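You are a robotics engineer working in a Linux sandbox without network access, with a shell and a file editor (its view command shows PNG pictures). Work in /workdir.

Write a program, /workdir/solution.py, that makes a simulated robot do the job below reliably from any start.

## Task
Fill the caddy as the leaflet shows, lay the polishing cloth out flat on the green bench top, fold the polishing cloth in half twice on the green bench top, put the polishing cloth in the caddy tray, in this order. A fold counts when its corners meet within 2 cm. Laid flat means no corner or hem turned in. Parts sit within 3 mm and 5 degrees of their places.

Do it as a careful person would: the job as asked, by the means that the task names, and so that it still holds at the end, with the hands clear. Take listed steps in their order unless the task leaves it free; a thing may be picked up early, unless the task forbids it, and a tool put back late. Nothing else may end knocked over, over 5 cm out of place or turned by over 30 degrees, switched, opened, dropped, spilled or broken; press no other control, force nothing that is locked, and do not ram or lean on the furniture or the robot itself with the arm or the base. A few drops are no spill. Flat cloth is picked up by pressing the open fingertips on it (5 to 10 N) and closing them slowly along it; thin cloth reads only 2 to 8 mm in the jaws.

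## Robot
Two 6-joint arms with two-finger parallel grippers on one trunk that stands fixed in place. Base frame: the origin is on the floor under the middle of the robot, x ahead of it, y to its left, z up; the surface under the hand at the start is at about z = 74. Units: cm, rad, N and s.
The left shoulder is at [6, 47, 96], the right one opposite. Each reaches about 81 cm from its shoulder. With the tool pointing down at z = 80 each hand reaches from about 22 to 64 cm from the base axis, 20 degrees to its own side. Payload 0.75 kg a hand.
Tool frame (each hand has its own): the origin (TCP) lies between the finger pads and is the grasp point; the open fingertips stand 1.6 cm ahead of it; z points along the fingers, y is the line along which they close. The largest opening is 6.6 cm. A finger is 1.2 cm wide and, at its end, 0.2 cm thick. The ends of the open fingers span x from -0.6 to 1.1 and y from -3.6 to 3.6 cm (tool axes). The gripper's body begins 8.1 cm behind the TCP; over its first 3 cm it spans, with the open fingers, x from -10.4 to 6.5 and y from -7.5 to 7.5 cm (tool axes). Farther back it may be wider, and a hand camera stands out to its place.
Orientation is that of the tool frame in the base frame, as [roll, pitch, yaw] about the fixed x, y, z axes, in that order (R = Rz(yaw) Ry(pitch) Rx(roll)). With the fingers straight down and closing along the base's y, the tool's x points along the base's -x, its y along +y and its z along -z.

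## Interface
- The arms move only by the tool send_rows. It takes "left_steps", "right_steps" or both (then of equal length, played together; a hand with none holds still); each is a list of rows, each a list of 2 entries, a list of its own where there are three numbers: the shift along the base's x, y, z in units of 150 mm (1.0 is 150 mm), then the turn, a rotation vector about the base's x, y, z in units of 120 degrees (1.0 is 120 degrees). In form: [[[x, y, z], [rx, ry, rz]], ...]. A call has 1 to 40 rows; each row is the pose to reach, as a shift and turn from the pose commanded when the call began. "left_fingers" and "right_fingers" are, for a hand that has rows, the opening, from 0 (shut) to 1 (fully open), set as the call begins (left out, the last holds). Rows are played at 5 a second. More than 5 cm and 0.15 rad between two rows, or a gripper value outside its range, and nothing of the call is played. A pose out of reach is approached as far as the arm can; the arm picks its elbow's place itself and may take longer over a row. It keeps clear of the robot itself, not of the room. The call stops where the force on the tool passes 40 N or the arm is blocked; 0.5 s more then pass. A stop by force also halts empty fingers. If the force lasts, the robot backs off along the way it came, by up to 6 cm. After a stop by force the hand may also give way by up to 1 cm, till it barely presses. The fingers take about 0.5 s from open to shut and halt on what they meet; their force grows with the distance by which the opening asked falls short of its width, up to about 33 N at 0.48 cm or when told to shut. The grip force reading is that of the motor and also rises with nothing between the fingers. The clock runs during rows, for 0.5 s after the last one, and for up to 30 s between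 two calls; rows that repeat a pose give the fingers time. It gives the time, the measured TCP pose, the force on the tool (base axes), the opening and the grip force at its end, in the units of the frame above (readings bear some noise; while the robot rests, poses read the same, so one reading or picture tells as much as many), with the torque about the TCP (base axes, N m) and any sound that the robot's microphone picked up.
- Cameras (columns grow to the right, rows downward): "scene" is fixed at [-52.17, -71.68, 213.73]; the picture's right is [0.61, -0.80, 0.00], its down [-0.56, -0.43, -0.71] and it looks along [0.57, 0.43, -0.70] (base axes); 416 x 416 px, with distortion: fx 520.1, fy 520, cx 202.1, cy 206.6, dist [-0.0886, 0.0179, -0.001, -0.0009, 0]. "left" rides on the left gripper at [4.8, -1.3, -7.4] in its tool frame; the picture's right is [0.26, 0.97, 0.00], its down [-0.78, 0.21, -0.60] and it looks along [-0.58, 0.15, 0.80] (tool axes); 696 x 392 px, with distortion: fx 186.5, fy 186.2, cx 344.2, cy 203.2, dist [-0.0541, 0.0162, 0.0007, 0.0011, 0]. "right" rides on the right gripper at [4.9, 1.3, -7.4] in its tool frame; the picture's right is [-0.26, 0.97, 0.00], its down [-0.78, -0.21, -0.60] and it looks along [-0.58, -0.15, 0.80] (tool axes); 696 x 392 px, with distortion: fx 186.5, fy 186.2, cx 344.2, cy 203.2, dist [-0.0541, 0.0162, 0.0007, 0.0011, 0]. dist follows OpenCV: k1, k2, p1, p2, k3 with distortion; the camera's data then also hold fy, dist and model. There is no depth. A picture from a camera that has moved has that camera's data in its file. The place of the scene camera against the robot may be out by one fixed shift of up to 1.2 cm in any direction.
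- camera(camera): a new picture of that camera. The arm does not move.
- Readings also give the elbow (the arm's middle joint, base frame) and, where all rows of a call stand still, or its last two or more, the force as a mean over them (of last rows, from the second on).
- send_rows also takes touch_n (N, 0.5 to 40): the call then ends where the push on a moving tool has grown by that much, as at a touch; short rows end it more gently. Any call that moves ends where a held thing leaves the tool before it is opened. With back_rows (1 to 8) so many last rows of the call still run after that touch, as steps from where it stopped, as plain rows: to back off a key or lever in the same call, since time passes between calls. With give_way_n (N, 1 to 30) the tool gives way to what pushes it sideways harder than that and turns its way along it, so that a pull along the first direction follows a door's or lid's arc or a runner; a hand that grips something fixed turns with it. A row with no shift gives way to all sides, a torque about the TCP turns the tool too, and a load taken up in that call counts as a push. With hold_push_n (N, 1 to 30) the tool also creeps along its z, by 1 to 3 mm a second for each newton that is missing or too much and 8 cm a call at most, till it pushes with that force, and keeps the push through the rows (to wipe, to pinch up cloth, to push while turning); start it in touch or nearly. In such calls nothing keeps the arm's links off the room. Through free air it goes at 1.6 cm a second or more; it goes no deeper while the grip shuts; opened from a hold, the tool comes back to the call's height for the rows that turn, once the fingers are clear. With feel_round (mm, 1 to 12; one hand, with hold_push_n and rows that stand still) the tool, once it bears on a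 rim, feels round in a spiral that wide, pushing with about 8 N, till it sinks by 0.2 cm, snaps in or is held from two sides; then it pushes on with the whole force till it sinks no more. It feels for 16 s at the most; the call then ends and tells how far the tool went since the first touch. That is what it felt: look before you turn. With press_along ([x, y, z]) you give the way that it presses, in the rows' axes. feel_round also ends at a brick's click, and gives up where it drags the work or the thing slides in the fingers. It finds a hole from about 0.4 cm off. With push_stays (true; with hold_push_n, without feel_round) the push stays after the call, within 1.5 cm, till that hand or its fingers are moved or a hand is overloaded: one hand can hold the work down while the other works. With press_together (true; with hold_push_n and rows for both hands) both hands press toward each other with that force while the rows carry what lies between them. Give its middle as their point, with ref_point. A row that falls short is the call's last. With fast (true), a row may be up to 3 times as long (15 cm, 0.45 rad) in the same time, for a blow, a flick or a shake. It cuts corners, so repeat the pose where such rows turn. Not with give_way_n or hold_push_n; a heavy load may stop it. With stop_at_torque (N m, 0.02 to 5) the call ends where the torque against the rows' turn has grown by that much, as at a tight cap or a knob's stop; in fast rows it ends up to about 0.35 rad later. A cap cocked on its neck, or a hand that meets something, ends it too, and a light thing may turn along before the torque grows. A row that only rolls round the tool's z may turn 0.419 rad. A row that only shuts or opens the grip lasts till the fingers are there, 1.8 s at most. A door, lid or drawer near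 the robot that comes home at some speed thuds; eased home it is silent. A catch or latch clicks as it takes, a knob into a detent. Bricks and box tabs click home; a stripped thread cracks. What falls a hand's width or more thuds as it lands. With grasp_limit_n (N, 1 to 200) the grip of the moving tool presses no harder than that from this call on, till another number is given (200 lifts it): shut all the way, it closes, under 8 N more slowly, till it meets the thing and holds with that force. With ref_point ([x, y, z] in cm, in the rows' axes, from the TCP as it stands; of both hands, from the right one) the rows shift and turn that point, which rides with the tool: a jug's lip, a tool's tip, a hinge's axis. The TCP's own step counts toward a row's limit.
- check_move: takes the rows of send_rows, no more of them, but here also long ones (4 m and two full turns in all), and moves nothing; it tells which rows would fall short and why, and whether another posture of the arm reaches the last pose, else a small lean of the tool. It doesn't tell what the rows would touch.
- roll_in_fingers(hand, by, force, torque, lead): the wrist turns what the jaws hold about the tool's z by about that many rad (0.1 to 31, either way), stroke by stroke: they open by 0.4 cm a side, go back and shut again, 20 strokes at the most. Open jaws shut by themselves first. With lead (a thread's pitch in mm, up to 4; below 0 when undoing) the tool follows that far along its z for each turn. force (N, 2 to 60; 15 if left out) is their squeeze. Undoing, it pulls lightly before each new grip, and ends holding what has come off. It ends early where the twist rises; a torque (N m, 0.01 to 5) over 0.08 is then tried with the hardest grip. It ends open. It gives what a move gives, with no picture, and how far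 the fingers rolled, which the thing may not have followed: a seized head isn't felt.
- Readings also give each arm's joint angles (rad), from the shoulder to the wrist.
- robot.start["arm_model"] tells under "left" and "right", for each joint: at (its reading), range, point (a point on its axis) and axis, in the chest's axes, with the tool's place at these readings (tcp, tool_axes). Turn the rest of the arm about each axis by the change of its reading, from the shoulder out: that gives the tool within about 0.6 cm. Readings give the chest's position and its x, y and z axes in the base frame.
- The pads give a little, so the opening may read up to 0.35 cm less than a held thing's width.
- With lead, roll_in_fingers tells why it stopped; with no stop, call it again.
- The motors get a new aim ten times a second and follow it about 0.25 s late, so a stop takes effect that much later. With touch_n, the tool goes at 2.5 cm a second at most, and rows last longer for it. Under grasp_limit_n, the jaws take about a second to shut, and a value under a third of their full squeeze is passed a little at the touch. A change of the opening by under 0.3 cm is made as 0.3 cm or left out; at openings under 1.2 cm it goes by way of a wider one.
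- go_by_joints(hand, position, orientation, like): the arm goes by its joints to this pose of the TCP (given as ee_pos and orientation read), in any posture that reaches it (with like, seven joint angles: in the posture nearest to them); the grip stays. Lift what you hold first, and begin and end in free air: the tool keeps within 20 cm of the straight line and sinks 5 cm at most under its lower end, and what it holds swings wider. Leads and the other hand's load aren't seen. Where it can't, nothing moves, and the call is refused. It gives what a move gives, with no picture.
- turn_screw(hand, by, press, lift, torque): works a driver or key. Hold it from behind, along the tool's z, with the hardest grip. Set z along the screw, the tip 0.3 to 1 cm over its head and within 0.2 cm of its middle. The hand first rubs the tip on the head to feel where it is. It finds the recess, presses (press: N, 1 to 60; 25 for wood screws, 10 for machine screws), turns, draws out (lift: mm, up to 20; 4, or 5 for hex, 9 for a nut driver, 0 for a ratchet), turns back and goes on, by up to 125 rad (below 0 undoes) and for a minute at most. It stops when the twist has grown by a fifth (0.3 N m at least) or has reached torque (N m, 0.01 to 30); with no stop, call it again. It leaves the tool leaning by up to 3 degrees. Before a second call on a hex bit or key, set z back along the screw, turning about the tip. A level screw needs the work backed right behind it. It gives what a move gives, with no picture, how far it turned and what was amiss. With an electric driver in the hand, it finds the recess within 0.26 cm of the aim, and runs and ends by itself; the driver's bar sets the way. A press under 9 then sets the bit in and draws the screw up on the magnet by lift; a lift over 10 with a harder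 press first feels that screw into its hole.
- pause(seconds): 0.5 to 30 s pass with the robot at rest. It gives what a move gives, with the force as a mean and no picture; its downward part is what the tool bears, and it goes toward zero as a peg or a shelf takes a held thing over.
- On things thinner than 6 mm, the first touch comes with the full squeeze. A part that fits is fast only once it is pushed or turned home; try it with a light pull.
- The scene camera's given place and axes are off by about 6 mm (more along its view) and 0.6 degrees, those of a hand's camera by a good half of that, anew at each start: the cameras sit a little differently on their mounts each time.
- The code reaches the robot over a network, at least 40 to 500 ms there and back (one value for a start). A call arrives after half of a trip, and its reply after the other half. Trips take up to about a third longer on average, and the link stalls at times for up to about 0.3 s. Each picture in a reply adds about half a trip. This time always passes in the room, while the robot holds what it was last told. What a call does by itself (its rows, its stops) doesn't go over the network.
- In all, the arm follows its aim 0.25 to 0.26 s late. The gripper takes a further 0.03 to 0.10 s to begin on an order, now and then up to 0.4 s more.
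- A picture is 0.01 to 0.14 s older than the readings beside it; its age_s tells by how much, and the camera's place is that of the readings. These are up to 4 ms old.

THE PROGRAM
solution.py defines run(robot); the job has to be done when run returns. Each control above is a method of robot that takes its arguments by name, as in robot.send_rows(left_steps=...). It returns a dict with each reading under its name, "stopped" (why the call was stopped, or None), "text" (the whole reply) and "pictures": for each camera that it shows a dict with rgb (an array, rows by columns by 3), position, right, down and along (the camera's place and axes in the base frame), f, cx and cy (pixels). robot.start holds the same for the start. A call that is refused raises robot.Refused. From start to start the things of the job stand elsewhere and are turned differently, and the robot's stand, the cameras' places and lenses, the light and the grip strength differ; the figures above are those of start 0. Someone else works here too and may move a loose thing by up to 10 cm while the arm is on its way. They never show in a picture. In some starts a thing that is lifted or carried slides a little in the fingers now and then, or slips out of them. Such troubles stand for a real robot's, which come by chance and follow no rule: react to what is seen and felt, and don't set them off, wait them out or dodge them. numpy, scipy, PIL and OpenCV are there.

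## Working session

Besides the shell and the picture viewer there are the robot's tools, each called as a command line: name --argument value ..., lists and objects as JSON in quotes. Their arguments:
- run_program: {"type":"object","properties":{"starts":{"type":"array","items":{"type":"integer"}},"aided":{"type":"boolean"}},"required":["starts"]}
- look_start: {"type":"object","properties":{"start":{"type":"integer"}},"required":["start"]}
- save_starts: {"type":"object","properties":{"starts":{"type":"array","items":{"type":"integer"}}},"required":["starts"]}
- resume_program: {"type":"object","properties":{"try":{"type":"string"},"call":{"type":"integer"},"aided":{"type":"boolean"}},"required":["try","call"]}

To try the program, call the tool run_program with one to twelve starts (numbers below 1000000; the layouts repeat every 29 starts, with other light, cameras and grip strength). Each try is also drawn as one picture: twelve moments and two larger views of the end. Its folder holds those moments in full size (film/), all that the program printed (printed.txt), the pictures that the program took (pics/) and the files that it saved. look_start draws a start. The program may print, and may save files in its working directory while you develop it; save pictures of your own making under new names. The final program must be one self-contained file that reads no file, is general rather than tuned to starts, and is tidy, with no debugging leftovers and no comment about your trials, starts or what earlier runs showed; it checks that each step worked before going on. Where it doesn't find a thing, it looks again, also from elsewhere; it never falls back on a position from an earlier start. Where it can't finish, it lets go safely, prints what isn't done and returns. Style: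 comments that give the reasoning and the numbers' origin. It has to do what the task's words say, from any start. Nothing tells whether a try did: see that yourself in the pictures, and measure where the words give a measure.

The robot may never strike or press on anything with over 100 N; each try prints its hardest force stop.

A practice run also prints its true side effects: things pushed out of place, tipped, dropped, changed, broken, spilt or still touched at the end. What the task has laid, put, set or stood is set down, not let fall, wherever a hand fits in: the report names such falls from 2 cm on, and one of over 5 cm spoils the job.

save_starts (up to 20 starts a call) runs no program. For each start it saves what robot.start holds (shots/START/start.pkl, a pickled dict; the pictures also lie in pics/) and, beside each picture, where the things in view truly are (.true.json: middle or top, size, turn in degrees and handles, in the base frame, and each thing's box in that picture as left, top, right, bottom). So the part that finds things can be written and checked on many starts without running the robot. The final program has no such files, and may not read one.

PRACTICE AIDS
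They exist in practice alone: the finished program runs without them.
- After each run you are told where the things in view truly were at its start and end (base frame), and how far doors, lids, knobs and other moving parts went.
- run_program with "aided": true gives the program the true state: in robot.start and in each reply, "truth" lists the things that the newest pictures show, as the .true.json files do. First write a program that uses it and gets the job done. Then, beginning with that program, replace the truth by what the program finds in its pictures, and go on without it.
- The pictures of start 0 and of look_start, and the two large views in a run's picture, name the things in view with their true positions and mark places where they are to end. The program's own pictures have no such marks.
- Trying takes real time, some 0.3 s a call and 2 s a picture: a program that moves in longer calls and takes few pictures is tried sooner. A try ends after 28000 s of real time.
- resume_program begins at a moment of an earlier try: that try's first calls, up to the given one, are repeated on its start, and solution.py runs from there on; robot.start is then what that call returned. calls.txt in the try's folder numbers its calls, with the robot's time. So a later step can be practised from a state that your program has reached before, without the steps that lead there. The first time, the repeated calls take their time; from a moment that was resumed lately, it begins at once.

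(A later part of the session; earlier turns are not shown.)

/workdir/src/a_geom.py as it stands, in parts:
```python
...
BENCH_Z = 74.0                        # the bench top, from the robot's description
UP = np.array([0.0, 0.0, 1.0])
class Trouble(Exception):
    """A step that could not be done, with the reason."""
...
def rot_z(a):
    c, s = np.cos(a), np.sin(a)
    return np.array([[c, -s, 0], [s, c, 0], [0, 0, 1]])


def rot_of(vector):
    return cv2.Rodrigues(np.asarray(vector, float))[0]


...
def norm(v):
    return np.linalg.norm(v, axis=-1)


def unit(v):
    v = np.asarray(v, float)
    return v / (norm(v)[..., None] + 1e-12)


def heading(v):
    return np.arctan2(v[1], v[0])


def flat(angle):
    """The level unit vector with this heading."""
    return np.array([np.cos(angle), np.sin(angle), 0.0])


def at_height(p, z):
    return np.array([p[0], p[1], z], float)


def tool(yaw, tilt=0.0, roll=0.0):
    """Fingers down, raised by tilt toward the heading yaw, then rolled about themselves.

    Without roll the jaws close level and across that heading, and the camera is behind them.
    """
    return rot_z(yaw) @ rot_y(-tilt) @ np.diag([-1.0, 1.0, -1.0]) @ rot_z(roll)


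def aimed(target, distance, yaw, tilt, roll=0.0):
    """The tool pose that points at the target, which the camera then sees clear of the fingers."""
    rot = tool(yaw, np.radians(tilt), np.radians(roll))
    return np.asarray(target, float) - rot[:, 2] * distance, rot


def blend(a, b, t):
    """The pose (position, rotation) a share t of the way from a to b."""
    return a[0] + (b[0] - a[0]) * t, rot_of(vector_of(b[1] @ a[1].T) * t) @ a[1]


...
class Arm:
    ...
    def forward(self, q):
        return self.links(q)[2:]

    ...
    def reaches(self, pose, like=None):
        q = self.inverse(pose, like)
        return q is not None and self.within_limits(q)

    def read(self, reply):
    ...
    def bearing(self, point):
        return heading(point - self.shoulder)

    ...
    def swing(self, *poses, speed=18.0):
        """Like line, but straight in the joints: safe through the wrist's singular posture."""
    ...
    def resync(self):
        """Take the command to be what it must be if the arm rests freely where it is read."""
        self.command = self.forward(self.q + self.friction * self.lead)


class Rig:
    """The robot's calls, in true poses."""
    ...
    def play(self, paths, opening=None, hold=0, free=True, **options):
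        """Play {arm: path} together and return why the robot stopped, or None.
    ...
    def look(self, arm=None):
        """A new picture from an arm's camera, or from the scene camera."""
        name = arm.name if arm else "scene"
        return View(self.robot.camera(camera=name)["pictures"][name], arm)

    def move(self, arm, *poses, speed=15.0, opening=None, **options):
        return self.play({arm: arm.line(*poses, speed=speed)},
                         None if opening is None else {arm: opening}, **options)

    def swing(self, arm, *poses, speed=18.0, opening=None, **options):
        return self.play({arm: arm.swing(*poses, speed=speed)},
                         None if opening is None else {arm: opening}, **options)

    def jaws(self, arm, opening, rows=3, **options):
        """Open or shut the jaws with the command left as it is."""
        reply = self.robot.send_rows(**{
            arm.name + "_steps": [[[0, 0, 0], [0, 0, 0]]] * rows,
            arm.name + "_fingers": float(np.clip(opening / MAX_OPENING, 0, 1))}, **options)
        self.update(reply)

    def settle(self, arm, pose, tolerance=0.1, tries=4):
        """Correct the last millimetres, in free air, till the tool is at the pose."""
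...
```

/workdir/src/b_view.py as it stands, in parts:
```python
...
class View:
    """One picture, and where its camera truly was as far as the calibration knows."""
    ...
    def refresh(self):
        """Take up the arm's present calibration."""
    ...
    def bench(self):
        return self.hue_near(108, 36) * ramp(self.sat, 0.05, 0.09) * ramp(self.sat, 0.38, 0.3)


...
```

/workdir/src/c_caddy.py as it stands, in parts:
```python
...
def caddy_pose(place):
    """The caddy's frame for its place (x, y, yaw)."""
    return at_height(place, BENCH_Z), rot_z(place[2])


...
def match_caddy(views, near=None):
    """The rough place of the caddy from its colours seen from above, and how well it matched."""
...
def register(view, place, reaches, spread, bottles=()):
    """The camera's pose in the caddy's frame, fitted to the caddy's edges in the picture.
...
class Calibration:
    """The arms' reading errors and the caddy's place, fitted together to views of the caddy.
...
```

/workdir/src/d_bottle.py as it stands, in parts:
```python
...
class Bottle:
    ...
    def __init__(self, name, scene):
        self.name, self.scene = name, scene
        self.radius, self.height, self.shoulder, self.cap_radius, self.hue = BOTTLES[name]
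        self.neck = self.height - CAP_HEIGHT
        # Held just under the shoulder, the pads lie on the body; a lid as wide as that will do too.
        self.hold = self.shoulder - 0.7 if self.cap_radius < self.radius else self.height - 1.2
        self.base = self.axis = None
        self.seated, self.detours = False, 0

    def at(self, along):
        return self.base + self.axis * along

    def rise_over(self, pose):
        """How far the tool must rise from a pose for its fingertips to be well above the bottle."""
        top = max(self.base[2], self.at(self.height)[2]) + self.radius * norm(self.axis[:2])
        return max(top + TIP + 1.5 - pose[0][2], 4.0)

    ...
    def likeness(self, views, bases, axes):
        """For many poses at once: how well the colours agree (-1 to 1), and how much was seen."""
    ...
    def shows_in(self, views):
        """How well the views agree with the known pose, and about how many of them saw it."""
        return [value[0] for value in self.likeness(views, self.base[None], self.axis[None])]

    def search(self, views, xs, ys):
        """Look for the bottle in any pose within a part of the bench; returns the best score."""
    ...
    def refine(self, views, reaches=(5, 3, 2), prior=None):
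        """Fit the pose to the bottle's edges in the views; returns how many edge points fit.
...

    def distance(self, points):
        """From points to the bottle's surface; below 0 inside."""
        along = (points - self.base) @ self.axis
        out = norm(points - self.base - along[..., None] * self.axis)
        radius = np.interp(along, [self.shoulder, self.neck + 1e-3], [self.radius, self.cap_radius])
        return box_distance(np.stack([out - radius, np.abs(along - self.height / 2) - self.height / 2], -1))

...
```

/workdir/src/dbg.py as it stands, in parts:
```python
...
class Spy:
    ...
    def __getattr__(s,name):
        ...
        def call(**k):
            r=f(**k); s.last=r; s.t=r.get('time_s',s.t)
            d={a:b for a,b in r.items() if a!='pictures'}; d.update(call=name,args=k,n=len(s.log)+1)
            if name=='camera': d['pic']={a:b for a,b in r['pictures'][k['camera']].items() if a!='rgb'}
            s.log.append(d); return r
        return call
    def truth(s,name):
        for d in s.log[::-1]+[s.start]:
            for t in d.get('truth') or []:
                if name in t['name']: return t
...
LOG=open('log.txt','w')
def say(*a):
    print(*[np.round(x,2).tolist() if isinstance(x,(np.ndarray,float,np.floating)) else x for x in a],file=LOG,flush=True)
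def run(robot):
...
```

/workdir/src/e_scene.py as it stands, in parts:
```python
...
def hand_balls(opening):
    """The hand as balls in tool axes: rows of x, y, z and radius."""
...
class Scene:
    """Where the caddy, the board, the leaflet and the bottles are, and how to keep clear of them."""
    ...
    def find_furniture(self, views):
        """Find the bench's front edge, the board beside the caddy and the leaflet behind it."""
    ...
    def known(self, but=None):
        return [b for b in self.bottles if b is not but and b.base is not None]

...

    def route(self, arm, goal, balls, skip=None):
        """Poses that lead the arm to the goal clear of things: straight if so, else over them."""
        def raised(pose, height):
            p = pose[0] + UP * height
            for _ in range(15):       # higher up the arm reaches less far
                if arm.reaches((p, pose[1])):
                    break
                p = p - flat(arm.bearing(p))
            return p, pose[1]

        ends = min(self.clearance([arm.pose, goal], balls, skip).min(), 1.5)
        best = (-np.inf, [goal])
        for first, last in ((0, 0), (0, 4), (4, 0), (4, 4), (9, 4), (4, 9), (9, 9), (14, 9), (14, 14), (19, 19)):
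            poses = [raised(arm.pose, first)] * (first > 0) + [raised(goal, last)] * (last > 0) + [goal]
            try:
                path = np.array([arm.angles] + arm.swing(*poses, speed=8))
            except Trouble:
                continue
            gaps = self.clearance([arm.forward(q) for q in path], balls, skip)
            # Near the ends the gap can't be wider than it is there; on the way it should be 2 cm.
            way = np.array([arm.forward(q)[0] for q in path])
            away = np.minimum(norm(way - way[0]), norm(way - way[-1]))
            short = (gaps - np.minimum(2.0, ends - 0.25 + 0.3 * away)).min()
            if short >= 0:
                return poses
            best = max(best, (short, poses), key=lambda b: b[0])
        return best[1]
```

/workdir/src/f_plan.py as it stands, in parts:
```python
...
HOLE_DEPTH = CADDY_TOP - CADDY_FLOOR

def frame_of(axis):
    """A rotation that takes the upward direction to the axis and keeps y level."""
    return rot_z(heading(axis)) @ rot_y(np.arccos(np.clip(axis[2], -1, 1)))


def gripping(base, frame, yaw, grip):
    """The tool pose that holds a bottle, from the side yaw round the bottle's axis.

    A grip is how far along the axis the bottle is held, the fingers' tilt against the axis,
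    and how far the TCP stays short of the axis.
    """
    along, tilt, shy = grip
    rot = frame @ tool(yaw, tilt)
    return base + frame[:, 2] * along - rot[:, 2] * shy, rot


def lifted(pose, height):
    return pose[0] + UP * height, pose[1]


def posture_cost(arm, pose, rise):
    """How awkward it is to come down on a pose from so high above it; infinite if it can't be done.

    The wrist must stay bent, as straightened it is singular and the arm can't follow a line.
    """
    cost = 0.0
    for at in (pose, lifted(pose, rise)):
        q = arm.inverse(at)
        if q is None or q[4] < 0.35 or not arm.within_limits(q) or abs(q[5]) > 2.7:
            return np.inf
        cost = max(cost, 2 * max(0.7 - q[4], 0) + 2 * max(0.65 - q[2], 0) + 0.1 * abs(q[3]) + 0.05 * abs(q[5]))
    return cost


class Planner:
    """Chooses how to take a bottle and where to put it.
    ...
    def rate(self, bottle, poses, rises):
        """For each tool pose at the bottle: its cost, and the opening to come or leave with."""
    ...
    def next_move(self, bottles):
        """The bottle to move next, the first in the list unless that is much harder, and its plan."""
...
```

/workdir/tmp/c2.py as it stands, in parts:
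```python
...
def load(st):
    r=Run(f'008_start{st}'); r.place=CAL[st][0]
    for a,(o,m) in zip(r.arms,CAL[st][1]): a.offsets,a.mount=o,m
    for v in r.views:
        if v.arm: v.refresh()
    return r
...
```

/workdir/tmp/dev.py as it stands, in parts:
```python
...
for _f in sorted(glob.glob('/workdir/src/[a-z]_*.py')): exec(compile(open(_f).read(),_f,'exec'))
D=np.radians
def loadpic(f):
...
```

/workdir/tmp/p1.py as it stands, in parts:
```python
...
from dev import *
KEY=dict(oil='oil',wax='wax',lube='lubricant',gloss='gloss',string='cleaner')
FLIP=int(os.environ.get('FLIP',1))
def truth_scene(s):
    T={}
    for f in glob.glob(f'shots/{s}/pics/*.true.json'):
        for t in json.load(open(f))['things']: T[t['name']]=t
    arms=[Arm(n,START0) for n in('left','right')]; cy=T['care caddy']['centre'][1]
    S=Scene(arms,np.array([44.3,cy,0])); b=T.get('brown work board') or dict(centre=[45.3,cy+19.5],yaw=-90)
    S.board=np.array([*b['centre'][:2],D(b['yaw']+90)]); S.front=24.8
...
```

```bash
cd /workdir && python3 - <<'E'
p='/workdir/src/d_bottle.py'; s=open(p).read()
s=s.replace('''    def distance(self, points):
''','''    def track(self, view, normal, pivot, reach, turn, firmness):
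        """Find the bottle again where it may have slid on a plane and turned about its normal.

        firmness (px per cm) keeps it in that plane. Returns how well the view then agrees.
        """
        first, across = (self.base, self.axis), frame_of(normal)[:, :2]
        steps = np.stack(np.meshgrid(*(np.linspace(-1, 1, n) for n in (11, 11, 7))), -1).reshape(-1, 3)
        best = np.zeros(3)
        for share in (1.0, 0.2):
            moves = best + steps * [reach, reach, turn] * share
            turns = Rotation.from_rotvec(np.outer(moves[:, 2], normal)).as_matrix()
            bases, axes = pivot + turns @ (first[0] - pivot) + moves[:, :2] @ across.T, turns @ first[1]
            i = (self.likeness([view], bases, axes)[0] - 0.04 * norm(moves * [1, 1, 5])).argmax()
            best, self.base, self.axis = moves[i], bases[i], axes[i]

        def prior(base, axis):
            lean = axis - first[1]
            lean = lean if abs(first[1] @ normal) > 0.99 else normal * (lean @ normal)
            return firmness * np.r_[(base - first[0]) @ normal, lean * self.height]

        self.refine([view], (8, 5, 3, 2), prior)
        return self.shows_in([view])[0]

    def distance(self, points):
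''')
open(p,'w').write(s)
p='/workdir/src/f_plan.py'; s=open(p).read()
a=s.index('def frame_of'); e=s.index('def gripping'); fo=s[a:e]; s=s[:a]+s[e:]
a=s.index('def lifted'); e=s.index('def posture_cost'); li=s[a:e]; s=s[:a]+s[e:]
open(p,'w').write(s)
p='/workdir/src/a_geom.py'; s=open(p).read()
s=s.replace('def tool(yaw',fo+'def tool(yaw').replace('def blend(',li+'def blend(')
s+='''
    def trim(self, arm, point, target):
        """Bring a point of the tool (tool axes) straight over a target, to some tenths of a mm.

        The shoulder and the elbow stick too much for so small a step, so the others make it.
        """
        def over(q):
            p, rot = arm.forward(q)
            return (p + rot @ point)[:2]

        for _ in range(3):
            q = arm.angles
            if norm(target[:2] - over(q)) < 0.03:
                break
            slopes = np.array([over(q + step) - over(q) for step in np.diag([5, 0, 0, 10, 10, 10]) * 1e-5])
            steps = np.linalg.pinv(slopes.T) @ (target[:2] - over(q)) * [5, 0, 0, 10, 10, 10] * 1e-5
            self.play({arm: [q + np.clip(steps, -0.03, 0.03)]}, hold=1)
        arm.goal = arm.pose

    def shut(self, arm):
        """Shut the jaws and wait till they have come to rest."""
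        self.jaws(arm, 0)
        for _ in range(8):
            before = arm.width
            self.jaws(arm, 0, rows=2)
            if before - arm.width < 0.03 and arm.grip > 6:
                break
'''
open(p,'w').write(s)
E
cat > src/g_work.py <<'E'


# ---------------------------------------------------------------- getting to know the workplace

# Views as the point looked at (from the caddy's middle), the distance, the heading (degrees off
# the bearing from the shoulder), the tilt and the roll. Those of the caddy differ in every joint,
# so that the calibration can tell the joints' errors apart.
CADDY_VIEWS = {
    "left": [((4, 0), 26, 0, 10, 0), ((4, 0), 22, 0, 28, 60), ((8, 0), 17, 0, 20, -70),
             ((4, 0), 22, -69, 25, 0), ((4, 0), 22, 57, 25, 0)],
    "right": [((4, 0), 38, 0, 50, 0), ((4, 0), 34, -17, 48, 60), ((4, 0), 34, 11, 48, -60)]}
BOARD_VIEWS = [((16, 16), 24, 12, 18, 0), ((10, 22), 23, -63, 25, 0), ((-9, 22), 23, -78, 15, 0),
               ((-9, 22), 23, 90, 20, 0), ((8, 24), 23, 65, 25, 0)]
WIDER_VIEWS = [((14, 38), 24, 30, 22, 0), ((-4, 42), 24, 0, 15, 0), ((-4, 40), 24, -70, 22, 0),
               ((20, 4), 22, 20, 30, 0), ((14, -20), 28, 0, 42, 0), ((-6, -22), 26, 0, 35, 0),
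               ((-12, 4), 22, 60, 15, 0)]
ABOVE_ALL = BENCH_Z + 17              # the TCP is clear of every bottle at this height


class Workplace:
    """The rig, and what its cameras have found out about the arms and the bench."""

    def __init__(self, robot):
        self.rig = Rig(robot)
        self.left, self.right = self.rig.arms
        self.scene = None

    def go(self, arm, pose, opening=None, load=None, speed=20.0):
        """Move through free air to the pose; load is the bottle in the hand."""
        balls = hand_balls(max(arm.width, opening or 0))
        if load:
            balls = np.vstack([balls, load.balls()])
        poses = self.scene.route(arm, pose, balls, load) if self.scene else [pose]
        stopped = self.rig.swing(arm, *poses, opening=opening, speed=speed, hold=2)
        if stopped:
            raise Trouble(f"the {arm.name} hand was stopped on its way: {stopped}")

    def park(self, arm):
        """Bring a hand up and to its own side, out of the other's way."""
        self.go(arm, (arm.shoulder + [30, 8 * arm.side, 4], tool(0.25 * arm.side)))

    def views(self, arm, table):
        """The pictures from those of a table's views that the arm reaches, one at a time."""
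        for (dx, dy), distance, turn, tilt, roll in table:
            target = at_height(self.scene.caddy[:2] + [dx, dy], BENCH_Z + 2)
            pose = aimed(target, distance, arm.bearing(target) + np.radians(turn), tilt, roll)
            if arm.reaches(pose):
                self.go(arm, pose, opening=0, speed=24)
                yield self.rig.look(arm)

    def get_acquainted(self):
        """Find the caddy, calibrate both arms on it, then find the bottles."""
        pictures = self.rig.robot.start["pictures"]
        views = [View(pictures["scene"])] + [View(pictures[arm.name], arm) for arm in self.rig.arms]
        self.park(self.right)
        place, score = match_caddy(views)
        for y in (25, 5, 45):
            if score < 0.45:
                self.go(self.left, aimed([45, y, BENCH_Z], 30, self.left.bearing([45, y, 0]), 12), opening=0)
                views.append(self.rig.look(self.left))
                place, score = match_caddy(views)
        if score < 0.3:
            raise Trouble("the caddy was not found")
        self.scene = Scene(self.rig.arms, place)
        calibration = Calibration(self.rig.arms, place)
        views = self.calibrate(self.left, calibration) + list(self.views(self.left, BOARD_VIEWS))
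        self.park(self.left)
        self.calibrate(self.right, calibration)
        self.park(self.right)
        for view in views:
            view.refresh()
        self.find_bottles(views)

    def calibrate(self, arm, calibration):
        views, used = [], 0
        for view in self.views(arm, CADDY_VIEWS[arm.name] * 2):
            views.append(view)
            used += calibration.add(view)
            self.scene.caddy = calibration.place
            if used == len(CADDY_VIEWS[arm.name]):
                break
        if used < 2:
            raise Trouble(f"the {arm.name} camera didn't make out the caddy")
        return views

    def caddy_in(self, view, reaches, spread):
        """The caddy's pose as this view shows it, or None if its edges aren't where they should be."""
        (p, axes), _, count = register(view, self.scene.caddy, reaches, spread, self.scene.known())
        rot = view.pose[1] @ axes.T
        return (view.pose[0] - rot @ p, rot) if count >= 35 else None

    def look_again(self):
        """Find everything anew, after something has turned out not to be where it was."""
        scene = self.scene
        views = list(self.views(self.left, CADDY_VIEWS["left"][:1]))
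        scene.caddy = match_caddy(views + [self.rig.look()])[0]
        views += self.views(self.left, CADDY_VIEWS["left"][1:])
        scene.caddy = match_caddy(views)[0]
        for bottle in scene.bottles:
            bottle.base = scene.hole(bottle) if bottle.seated else None
        poses = [self.caddy_in(view, (8, 5, 3, 2.5), (1.0, 0.03)) for view in views]
        if not any(poses):
            raise Trouble("the caddy was not found again")
        scene.caddy = np.median([[*p[:2], heading(rot[:, 0])] for p, rot in filter(None, poses)], axis=0)
        self.find_bottles(views + list(self.views(self.left, BOARD_VIEWS)))

    def find_bottles(self, views):
        """Find the bottles in the views, with more views and farther afield if one is missing."""
        scene = self.scene
        scene.find_furniture(views)
        for bottle in scene.bottles:
            bottle.base, bottle.axis = scene.hole(bottle), UP
            bottle.seated = bottle.seated and bottle.sits_in_hole(views)
            bottle.base = bottle.base if bottle.seated else None
        for span, least in (((-16, 45), 0.5), ((-42, 60), 0.4)):
            # The white stick is the hardest to tell, so the others are ruled out first.
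            missing = sorted((b for b in scene.bottles if b.base is None), key=lambda b: b.hue is None)
            if missing and least < 0.5:
                views = views + list(self.views(self.left, WIDER_VIEWS))
            for bottle in missing:
                if bottle.search(views, np.arange(20, 80, 0.9), scene.caddy[1] + np.arange(*span, 0.9)) < least:
                    bottle.base = None
                else:
                    bottle.straighten()
E
cat > src/h_fill.py <<'E'


# ---------------------------------------------------------------- filling the caddy

class Filling:
    """The left hand puts each bottle into its hole."""

    def __init__(self, work):
        self.work, self.rig, self.scene, self.arm = work, work.rig, work.scene, work.left
        self.planner = Planner(self.arm, self.scene)

    def run(self):
        mishaps = 0
        while mishaps < 10:
            todo = [b for b in self.scene.known() if not b.seated]
            bottle, plan = self.planner.next_move(todo)
            say("PLAN", bottle and (bottle.name, plan[0], plan[1][0], plan[2][0], np.array(plan[1][1])), self.rig.robot.t)
            if bottle and bottle.detours < 6:
                try:
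                    self.transfer(bottle, *plan)
                    continue
                except Trouble as trouble:
                    say("TROUBLE", trouble)
                    mishaps += 1
                    self.free_hand(bottle, plan[1][1])
            elif self.all_seated():
                return
            else:
                mishaps += 4
            self.work.look_again()
        raise Trouble("not in the caddy: " + ", ".join(b.name for b in self.scene.bottles if not b.seated))

    def all_seated(self):
        """Whether two new views show all the bottles upright and down in their holes."""
        if all(bottle.seated for bottle in self.scene.bottles):
            views = list(self.work.views(self.arm, [((10, 0), 22, 25, 35, 0), ((10, 0), 22, 0, 30, 40)]))
            for bottle in self.scene.bottles:
                bottle.seated = bottle.sits_in_hole(views)
        return all(bottle.seated for bottle in self.scene.bottles)

    def transfer(self, bottle, kind, pick, put):
        self.take(bottle, *pick[1:])
        if kind == "hole":
            self.insert(bottle, put[1])
        else:
            bottle.detours += 1
            self.set_down(bottle, put[1], *put[3:])
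        self.let_go(bottle, put[2])
        if kind == "hole":
            bottle.seated = True

    def step(self, pose, speed, **options):
        stopped = self.rig.move(self.arm, pose, speed=speed, **options)
        if stopped:
            raise Trouble(f"the hand was stopped: {stopped}")

    def holds(self, bottle):
        """The pads give, so the opening reads up to 0.35 cm less than the bottle's width."""
        return self.arm.grip > 5 and -0.5 < self.arm.width - 2 * bottle.radius < 0.25

    def take(self, bottle, grip, yaw, opening):
        arm, frame = self.arm, frame_of(bottle.axis)
        pose = gripping(bottle.base, frame, yaw, grip)
        # Looked at from just above, the bottle is found with the same errors as the hand has.
        for _ in range(3):
            self.work.go(arm, lifted(pose, bottle.rise_over(pose)), opening=opening)
            view, before = self.rig.look(arm), bottle.at(grip[0])
            score = bottle.track(view, UP, bottle.at(bottle.height / 2), 2.5, 0.3, 15)
            say(" hover", self.rig.robot.n, score, bottle.at(grip[0]) - before, true_of(self, bottle))
            if score < 0.12 or any(self.has_moved(other, view) for other in self.scene.known(bottle)):
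                raise Trouble("something was moved")
            frame = turn_onto(frame[:, 2], bottle.axis) @ frame
            pose = gripping(bottle.base, frame, yaw, grip)
            if norm(bottle.at(grip[0]) - before) < 0.7:
                break
            if not np.isfinite(self.planner.rate(bottle, [pose], [4])[0][0]):
                raise Trouble("the bottle has rolled")
        self.rig.settle(arm, lifted(pose, arm.pose[0][2] - pose[0][2]), 0.2, 2)
        self.step(pose, 7, hold=1)
        if arm.pose[0][2] > pose[0][2] + 0.8:
            raise Trouble("the fingers came down on something")
        self.rig.settle(arm, pose, 0.2, 2)
        self.rig.shut(arm)
        say(" shut", arm.width, arm.grip, arm.pose[0] - pose[0])
        if not self.holds(bottle):
            raise Trouble("the jaws missed the bottle")
        # The jaws have brought the bottle into the plane halfway between them.
        p, rot = arm.pose
        bottle.held = (rot.T @ (bottle.base - p) * [1, 0, 1], unit(rot.T @ bottle.axis * [1, 0, 1]))
        arm.goal = arm.pose
        self.step(lifted(arm.pose, 3.5), 8)

    def has_moved(self, bottle, view):
        score, seen = bottle.shows_in([view])
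        if seen > 0.5 and score < 0: say("  moved?", bottle.name, score, seen)
        return seen > 0.6 and score < -0.25

    def see_held(self, bottle):
        """Take a picture and find from it how the bottle sits in the jaws, as it may have slid."""
        if not self.holds(bottle):
            raise Trouble("the bottle has slipped out")
        view, (p, rot) = self.rig.look(self.arm), self.arm.pose
        bottle.ride((p, rot))
        was = bottle.held
        score = bottle.track(view, rot[:, 1], p, 1.5, 0.45, 6)
        bottle.held = (rot.T @ (bottle.base - p), rot.T @ bottle.axis)
        say(" held", self.rig.robot.n, score, bottle.held[0] - was[0], bottle.held[1] - was[1], true_of(self, bottle))
        if score < 0.1:
            bottle.held = was
            bottle.ride((p, rot))
        return view

    def placing(self, bottle, base, axis):
        """The tool pose nearest to the present one that gives the held bottle this pose."""
        rot = self.arm.pose[1]
        rot = turn_onto(rot @ bottle.held[1], axis) @ rot
        return base - rot @ bottle.held[0], rot

    def set_down(self, bottle, pose, base, axis):
        self.work.go(self.arm, lifted(pose, 3.0), load=bottle)
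        self.see_held(bottle)
        pose = self.placing(bottle, base, axis)
        self.step(lifted(pose, 0.8), 6)
        self.rig.settle(self.arm, lifted(pose, 0.8), 0.2, 2)
        # The arm is soft: aimed 0.35 cm too low, it sets the bottle down with some 3 N.
        self.step(lifted(pose, -0.35), 3, hold=1, free=False)
        bottle.ride(self.arm.pose)
        say(" set", bottle.base - base)
        bottle.base, bottle.axis = at_height(bottle.base, base[2]), axis

    def see_mouth(self, bottle):
        """The middle of the hole's mouth and its direction, from the same picture as the bottle."""
        caddy = self.work.caddy_in(self.see_held(bottle), (6, 4, 2.5), (0.3, 0.01))
        if caddy is None:
            raise Trouble("the caddy was moved")
        mouth = caddy[0] + caddy[1] @ [HOLE_X, HOLES[bottle.name][0], CADDY_TOP]
        say("  mouth", mouth - self.scene.hole(bottle) - UP * HOLE_DEPTH, "base-mouth", bottle.base - mouth, bottle.axis[:2] - caddy[1][:2, 2])
        return mouth, caddy[1][:, 2]

    def insert(self, bottle, pose):
        """Bring the base over the hole by sight and lower it; the hole is only 1 mm wider all round."""
        arm = self.arm
        self.work.go(arm, lifted(pose, HOLE_DEPTH + 2.5), load=bottle)
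        for attempt in range(5):
            mouth, up = self.see_mouth(bottle)
            self.step(self.placing(bottle, mouth + up * 1.0, up), 6)
            # The last bit downward, so the sticky joints already lean the way they will go on.
            self.step(self.placing(bottle, mouth + up * 0.4, up), 3, hold=1)
            self.rig.trim(arm, bottle.held[0], mouth)
            for _ in range(2):
                mouth, up = self.see_mouth(bottle)
                if norm((bottle.base - mouth)[:2]) < 0.05:
                    break
                self.rig.trim(arm, bottle.held[0], mouth)
            if self.lower(bottle, mouth, 0.9) > 0.55:
                depth = self.lower(bottle, mouth, HOLE_DEPTH + 0.3)
                bottle.base, bottle.axis = self.scene.hole(bottle), UP
                return
            self.see_mouth(bottle)
            self.step(self.placing(bottle, mouth + up * 1.0, up), 4, hold=1)
        raise Trouble("the bottle didn't go into its hole")

    def lower(self, bottle, mouth, depth):
        """Aim the base so deep below the mouth; returns how deep it got."""
        bottle.ride(self.arm.goal)
        self.step(lifted(self.arm.goal, mouth[2] - depth - bottle.base[2]), 3, hold=1, free=False)
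        bottle.ride(self.arm.pose)
        say("  lower", depth, bottle.base - mouth, self.arm.force)
        return mouth[2] - bottle.base[2]

    def let_go(self, bottle, opening):
        arm = self.arm
        if not self.holds(bottle):
            raise Trouble("the bottle has slipped out")
        self.rig.jaws(arm, opening, rows=4)
        arm.resync()
        arm.goal = arm.pose
        self.step(lifted(arm.pose, bottle.rise_over(arm.pose)), 9)

    def free_hand(self, bottle, grip):
        """After a mishap: put down what is still held, and rise clear."""
        arm = self.arm
        if self.holds(bottle) and bottle.held:
            self.rig.move(arm, lifted(arm.goal, 3.5), speed=6)
            self.see_held(bottle)
            put = min((self.planner.put(bottle, grip, kind) for kind in ("stand", "lay")), key=lambda p: p[0])
            if np.isfinite(put[0]):
                self.set_down(bottle, put[1], *put[3:])
                self.let_go(bottle, put[2])
                return
        self.rig.jaws(arm, max(arm.width + 0.8, 2 * bottle.radius + 0.9))
        self.rig.move(arm, self.scene.raised(arm, arm.pose, max(ABOVE_ALL - arm.pose[0][2], 1)), speed=9)
E
python3 - <<'E'
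p='/workdir/src/a_geom.py'; s=open(p).read()
s=s.replace('def frame_of(','''def turn_onto(a, b):
    """The least rotation that takes the unit vector a to b."""
    return rot_of(unit(np.cross(a, b)) * np.arctan2(norm(np.cross(a, b)), a @ b))


def frame_of(''')
open(p,'w').write(s)
p='/workdir/src/e_scene.py'; s=open(p).read()
old=s[s.index('    def route(self'):s.index('        ends = min(')]
new='''    @staticmethod
    def raised(arm, pose, height):
        """The pose so much higher, and nearer as far as need be: higher up the arm reaches less far."""
        p = pose[0] + UP * height
        for _ in range(15):
            if arm.reaches((p, pose[1])):
                break
            p = p - flat(arm.bearing(p))
        return p, pose[1]

    def route(self, arm, goal, balls, skip=None):
        """Poses that lead the arm to the goal clear of things: straight if so, else over them."""
'''
s=s.replace(old,new).replace("poses = [raised(arm.pose, first)] * (first > 0) + [raised(goal, last)] * (last > 0) + [goal]","poses = [self.raised(arm, pose, height)\n                     for pose, height in ((arm.pose, first), (goal, last)) if height] + [goal]")
open(p,'w').write(s)
p='/workdir/src/d_bottle.py'; s=open(p).read()
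s=s.replace("        self.seated, self.detours","        self.held = None              # its base and axis in tool axes, while it is in the hand\n        self.seated, self.detours")
s=s.replace('''    def rise_over(self''','''    def ride(self, pose):
        """Go along with the tool that holds it."""
        self.base, self.axis = pose[0] + pose[1] @ self.held[0], pose[1] @ self.held[1]

    def balls(self):
        """The held bottle as balls in tool axes."""
        return np.array([[*(self.held[0] + self.held[1] * along), self.radius]
                         for along in np.linspace(0.7 * self.radius, self.height - 0.6, 6)])

    def straighten(self):
        """Within 5 degrees of upright or of level, a resting bottle is just that."""
        middle = self.at(self.height / 2)
        if self.axis[2] > 0.996:
            self.axis = UP
        elif abs(self.axis[2]) < 0.085:
            self.axis = flat(heading(self.axis))
        self.base = middle - self.axis * self.height / 2

    def sits_in_hole(self, views):
        """Whether the views show it upright in its hole and all the way down."""
        hole = self.scene.hole(self)
        self.base, self.axis = hole, UP
        self.refine(views, (6, 3, 2), lambda base, axis: 5 * (base - hole)[:2])
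        say(" sits", self.name, self.shows_in(views), self.base - hole, self.axis)
        sits = self.shows_in(views)[0] > 0.1 and norm(self.base - hole) < 0.6 and self.axis[2] > 0.99
        self.base, self.axis = hole, UP
        return sits

    def rise_over(self''')
open(p,'w').write(s)
p='/workdir/src/dbg.py'; s=open(p).read()
s=s.replace("s.t=0\n","s.t=0; s.n=0\n").replace("s.log.append(d); return r","s.log.append(d); s.n=len(s.log); return r")
s+='''KEY=dict(oil='oil',wax='wax',lube='lubricant',gloss='gloss',string='cleaner')
def true_of(f,b):
    """estimated middle less the true one, both in the caddy's frame"""
    r=f.rig.robot; t=r.truth(KEY[b.name]); c=r.truth('care caddy')
    if not t or not c: return ''
    o,R=caddy_pose(f.scene.caddy); true=(np.array(t['centre'])-[*c['centre'][:2],74])@rot_z(np.radians(c['yaw']+90))
    return f"err {np.round((b.at(b.height/2)-o)@R-true,2).tolist()} tilt {t['tilt']}/{np.degrees(np.arccos(b.axis[2])):.1f}"
'''
s=s.replace("def say(*a):\n    print(*[np.round(x,2).tolist() if isinstance(x,(np.ndarray,float,np.floating)) else x for x in a],file=LOG,flush=True)",
"def _f(x): return np.round(x,2).tolist() if isinstance(x,(np.ndarray,float,np.floating)) else [_f(y) for y in x] if isinstance(x,(list,tuple)) else x\ndef say(*a):\n    print(*[_f(x) for x in a],file=LOG,flush=True)")
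open(p,'w').write(s)
E
cat > tmp/e7.py <<'E'
def main(robot):
    w=Workplace(robot); w.get_acquainted(); say('acq',robot.t,w.scene.caddy,[b.name for b in w.scene.known()])
    pickle.dump(([(a.offsets,a.mount) for a in w.rig.arms],w.scene.caddy,w.scene.board,w.scene.leaflet,w.scene.front),open('cal.pkl','wb'))
    Filling(w).run(); w.park(w.left); say('done',robot.t)
E
cat > build.sh <<'E'
#!/bin/sh
cat src/[a-z]_*.py src/dbg.py "$1" > solution.py && python3 -m py_compile solution.py && (python3 -m pyflakes solution.py 2>/dev/null | head)
E
chmod +x build.sh; ./build.sh tmp/e7.py; sed -i 's/^D=np.radians/D=np.radians\ndef say(*a): print(*a)/' tmp/dev.py
```

```text
(no output)
```

run_program --starts '[59,64,58,62]' --aided true

```text
start 59: the program ran to its end; ended at 989 s after 530 calls; force stops 0; side effects: none; picture: runs/009_start59/film.png
truly, at the start (base frame, cm): lemon oil bottle middle [51.5, 51.6, 79.9], turned 171.0 degrees; paste wax jar middle [28.1, 44.5, 78.2], turned -110.0 degrees; nut lubricant stick middle [45.3, 51.8, 79.2], turned 58.0 degrees; lacquer gloss bottle middle [35.6, 45.7, 80.7], turned -36.0 degrees; string cleaner bottle middle [61.0, 50.3, 78.5], turned 148.0 degrees; polishing cloth middle [52.0, -25.7, 76.0], its own corners [[46.1, -22.5, 74.1], [44.2, -31.6, 74.6], [60.4, -23.8, 74.1], [50.5, -14.5, 74.4]], 24% lying open; green bench top top [64.8, 8.5, 74.0], turned 90.0 degrees; caddy tray top [40.3, 29.0, 74.6], turned -90.0 degrees; brown work board middle [43.7, 47.4, 74.6], turned -88.0 degrees; care caddy middle [44.3, 29.0, 75.6], turned -90.0 degrees; caddy leaflet middle [78.8, 31.7, 87.3], turned -89.0 degrees
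truly, at the end (base frame, cm): lemon oil bottle middle [51.5, 51.6, 79.9], turned 171.0 degrees; paste wax jar middle [43.1, 27.1, 77.6], turned -120.0 degrees; nut lubricant stick middle [55.1, 28.5, 78.6], turned 148.0 degrees; lacquer gloss bottle middle [35.6, 45.7, 80.7], turned -36.0 degrees; string cleaner bottle middle [66.3, 13.9, 75.2], turned 143.0 degrees; polishing cloth middle [52.0, -25.7, 76.0], its own corners [[46.1, -22.5, 74.1], [44.2, -31.6, 74.6], [60.4, -23.8, 74.1], [50.5, -14.5, 74.4]], 24% lying open; green bench top top [64.8, 8.5, 74.0], turned 90.0 degrees; caddy tray top [40.3, 29.0, 74.6], turned -90.0 degrees; brown work board middle [43.7, 47.4, 74.6], turned -88.0 degrees; care caddy middle [44.3, 29.0, 75.6], turned -90.0 degrees; folded red t-shirt middle [46.2, -54.4, 76.9], turned -89.0 degrees; folded red t-shirt middle [47.9, -53.9, 74.9], turned -91.0 degrees; caddy leaflet middle [78.8, 31.7, 87.3], turned -89.0 degrees
EXC  "solution.py", line 1461, in run
    raise Trouble("not in the caddy: " + ", ".join(b.name for b in self.scene.bottles if not b.seated))
<run_path>.Trouble: not in the caddy: string, gloss, wax, oil

start 64: the program ran to its end; ended at 1369 s after 661 calls; force stops 0; side effects: none; picture: runs/009_start64/film.png
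truly, at the start (base frame, cm): lemon oil bottle middle [37.5, 34.1, 79.9], turned 27.0 degrees; paste wax jar middle [53.5, 33.6, 78.2], turned 101.0 degrees; nut lubricant stick middle [62.3, 32.7, 78.0], turned -40.0 degrees; lacquer gloss bottle middle [58.7, 39.6, 80.7], turned -139.0 degrees; string cleaner bottle middle [40.9, 41.7, 79.7], turned 80.0 degrees; polishing cloth middle [45.3, -33.8, 76.0], its own corners [[38.0, -29.2, 74.1], [38.0, -39.3, 74.3], [54.6, -35.7, 74.1], [45.6, -21.9, 74.5]], 23% lying open; green bench top top [64.8, -1.5, 74.0], turned 90.0 degrees; caddy tray top [40.3, 19.0, 74.6], turned -90.0 degrees; brown work board middle [45.3, 38.5, 74.6], turned -90.0 degrees; care caddy middle [44.3, 19.0, 75.6], turned -90.0 degrees; caddy leaflet middle [79.2, 21.2, 87.3], turned -88.0 degrees
truly, at the end (base frame, cm): lemon oil bottle middle [37.5, 34.1, 79.9], turned 27.0 degrees; paste wax jar middle [43.5, 17.0, 77.6], turned -169.0 degrees; nut lubricant stick middle [55.1, 18.6, 78.6], turned -145.0 degrees; lacquer gloss bottle middle [55.0, 14.7, 80.1], turned 176.0 degrees; string cleaner bottle middle [55.1, 10.3, 79.1], turned -160.0 degrees; polishing cloth middle [45.3, -33.8, 76.0], its own corners [[38.0, -29.2, 74.1], [38.0, -39.3, 74.3], [54.6, -35.7, 74.1], [45.6, -21.9, 74.5]], 23% lying open; green bench top top [64.8, -1.5, 74.0], turned 90.0 degrees; caddy tray top [40.3, 19.1, 74.6], turned -90.0 degrees; brown work board middle [45.3, 38.5, 74.6], turned -90.0 degrees; care caddy middle [44.3, 19.2, 75.6], turned -90.0 degrees; folded red t-shirt middle [46.2, -64.4, 76.9], turned -89.0 degrees; folded red t-shirt middle [47.9, -63.9, 74.9], turned -91.0 degrees; caddy leaflet middle [79.2, 21.2, 87.3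], turned -88.0 degrees
EXC ~~~~~~^^
  File "solution.py", line 1461, in run
    raise Trouble("not in the caddy: " + ", ".join(b.name for b in self.scene.bottles if not b.seated))
<run_path>.Trouble: not in the caddy: wax, oil

start 58: the program ran to its end; ended at 1254 s after 614 calls; force stops 0; side effects: none; picture: runs/009_start58/film.png
truly, at the start (base frame, cm): lemon oil bottle middle [49.4, 45.1, 78.7], turned -179.0 degrees; paste wax jar middle [52.0, 36.8, 78.2], turned -92.0 degrees; nut lubricant stick middle [57.6, 35.3, 79.2], turned -158.0 degrees; lacquer gloss bottle middle [59.7, 42.1, 80.7], turned -89.0 degrees; string cleaner bottle middle [32.9, 48.2, 75.2], turned 2.0 degrees; polishing cloth middle [46.2, -36.1, 75.9], its own corners [[39.7, -31.5, 74.1], [37.3, -40.2, 75.9], [53.5, -36.1, 74.1], [47.8, -24.8, 74.1]], 24% lying open; green bench top top [64.8, -1.5, 74.0], turned 90.0 degrees; caddy tray top [40.3, 19.0, 74.6], turned -90.0 degrees; care caddy middle [44.3, 19.0, 75.6], turned -90.0 degrees; brown work board middle [45.3, 38.5, 74.6], turned -90.0 degrees
truly, at the end (base frame, cm): lemon oil bottle middle [49.4, 45.1, 78.7], turned -179.0 degrees; paste wax jar middle [41.1, 24.9, 77.6], turned 68.0 degrees; nut lubricant stick middle [42.8, 18.9, 75.6], turned 0.0 degrees; lacquer gloss bottle middle [54.7, 16.1, 80.1], turned 151.0 degrees; string cleaner bottle middle [58.0, 12.5, 78.4], turned -82.0 degrees; polishing cloth middle [46.2, -36.1, 75.9], its own corners [[39.7, -31.5, 74.1], [37.3, -40.2, 75.9], [53.5, -36.1, 74.1], [47.8, -24.8, 74.1]], 24% lying open; green bench top top [64.8, -1.5, 74.0], turned 90.0 degrees; caddy tray top [39.8, 20.0, 74.6], turned -88.0 degrees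; brown work board middle [45.3, 38.5, 74.6], turned -90.0 degrees; care caddy middle [43.8, 20.2, 75.6], turned -88.0 degrees; folded red t-shirt middle [46.2, -64.4, 76.9], turned -89.0 degrees; folded red t-shirt middle [47.9, -63.9, 74.9], turned -91.0 degrees; caddy leaflet middle [79.3, 19.2, 87.3], turned -97.0 degrees
EXC e "solution.py", line 1461, in run
    raise Trouble("not in the caddy: " + ", ".join(b.name for b in self.scene.bottles if not b.seated))
<run_path>.Trouble: not in the caddy: string, lube, wax, oil

start 62: the program ran to its end; ended at 1276 s after 683 calls; force stops 0; side effects: none; picture: runs/009_start62/film.png
truly, at the start (base frame, cm): lemon oil bottle middle [41.9, 48.0, 79.9], turned 49.0 degrees; paste wax jar middle [29.7, 43.8, 78.2], turned -108.0 degrees; nut lubricant stick middle [31.9, 38.3, 77.2], turned 3.0 degrees; lacquer gloss bottle middle [52.9, 46.1, 80.7], turned 122.0 degrees; string cleaner bottle middle [55.8, 39.6, 79.7], turned 176.0 degrees; polishing cloth middle [42.6, -28.1, 75.9], its own corners [[35.7, -21.2, 74.1], [33.5, -29.8, 75.4], [43.4, -25.6, 79.2], [47.2, -18.1, 74.1]], 21% lying open; green bench top top [64.8, 3.5, 74.0], turned 90.0 degrees; caddy tray top [40.3, 24.0, 74.6], turned -90.0 degrees; care caddy middle [44.3, 24.0, 75.6], turned -90.0 degrees; brown work board middle [45.2, 43.5, 74.6], turned -89.0 degrees
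truly, at the end (base frame, cm): lemon oil bottle middle [41.9, 48.0, 79.9], turned 49.0 degrees; paste wax jar middle [43.6, 21.7, 77.6], turned 180.0 degrees; string cleaner bottle middle [55.3, 15.0, 79.1], turned 100.0 degrees; polishing cloth middle [42.6, -28.1, 75.9], its own corners [[35.7, -21.2, 74.1], [33.5, -29.8, 75.4], [43.4, -25.6, 79.2], [47.2, -18.1, 74.1]], 21% lying open; green bench top top [64.8, 3.5, 74.0], turned 90.0 degrees; caddy tray top [40.5, 23.9, 74.6], turned -90.0 degrees; brown work board middle [45.2, 43.5, 74.6], turned -89.0 degrees; care caddy middle [44.5, 23.9, 75.6], turned -90.0 degrees; folded red t-shirt middle [46.2, -59.4, 76.9], turned -89.0 degrees; folded red t-shirt middle [47.9, -58.9, 74.9], turned -91.0 degrees; caddy leaflet middle [79.2, 17.1, 87.3], turned -107.0 degrees
EXC ~~~~~~^^
  File "solution.py", line 1461, in run
    raise Trouble("not in the caddy: " + ", ".join(b.name for b in self.scene.bottles if not b.seated))
<run_path>.Trouble: not in the caddy: wax, oil
```

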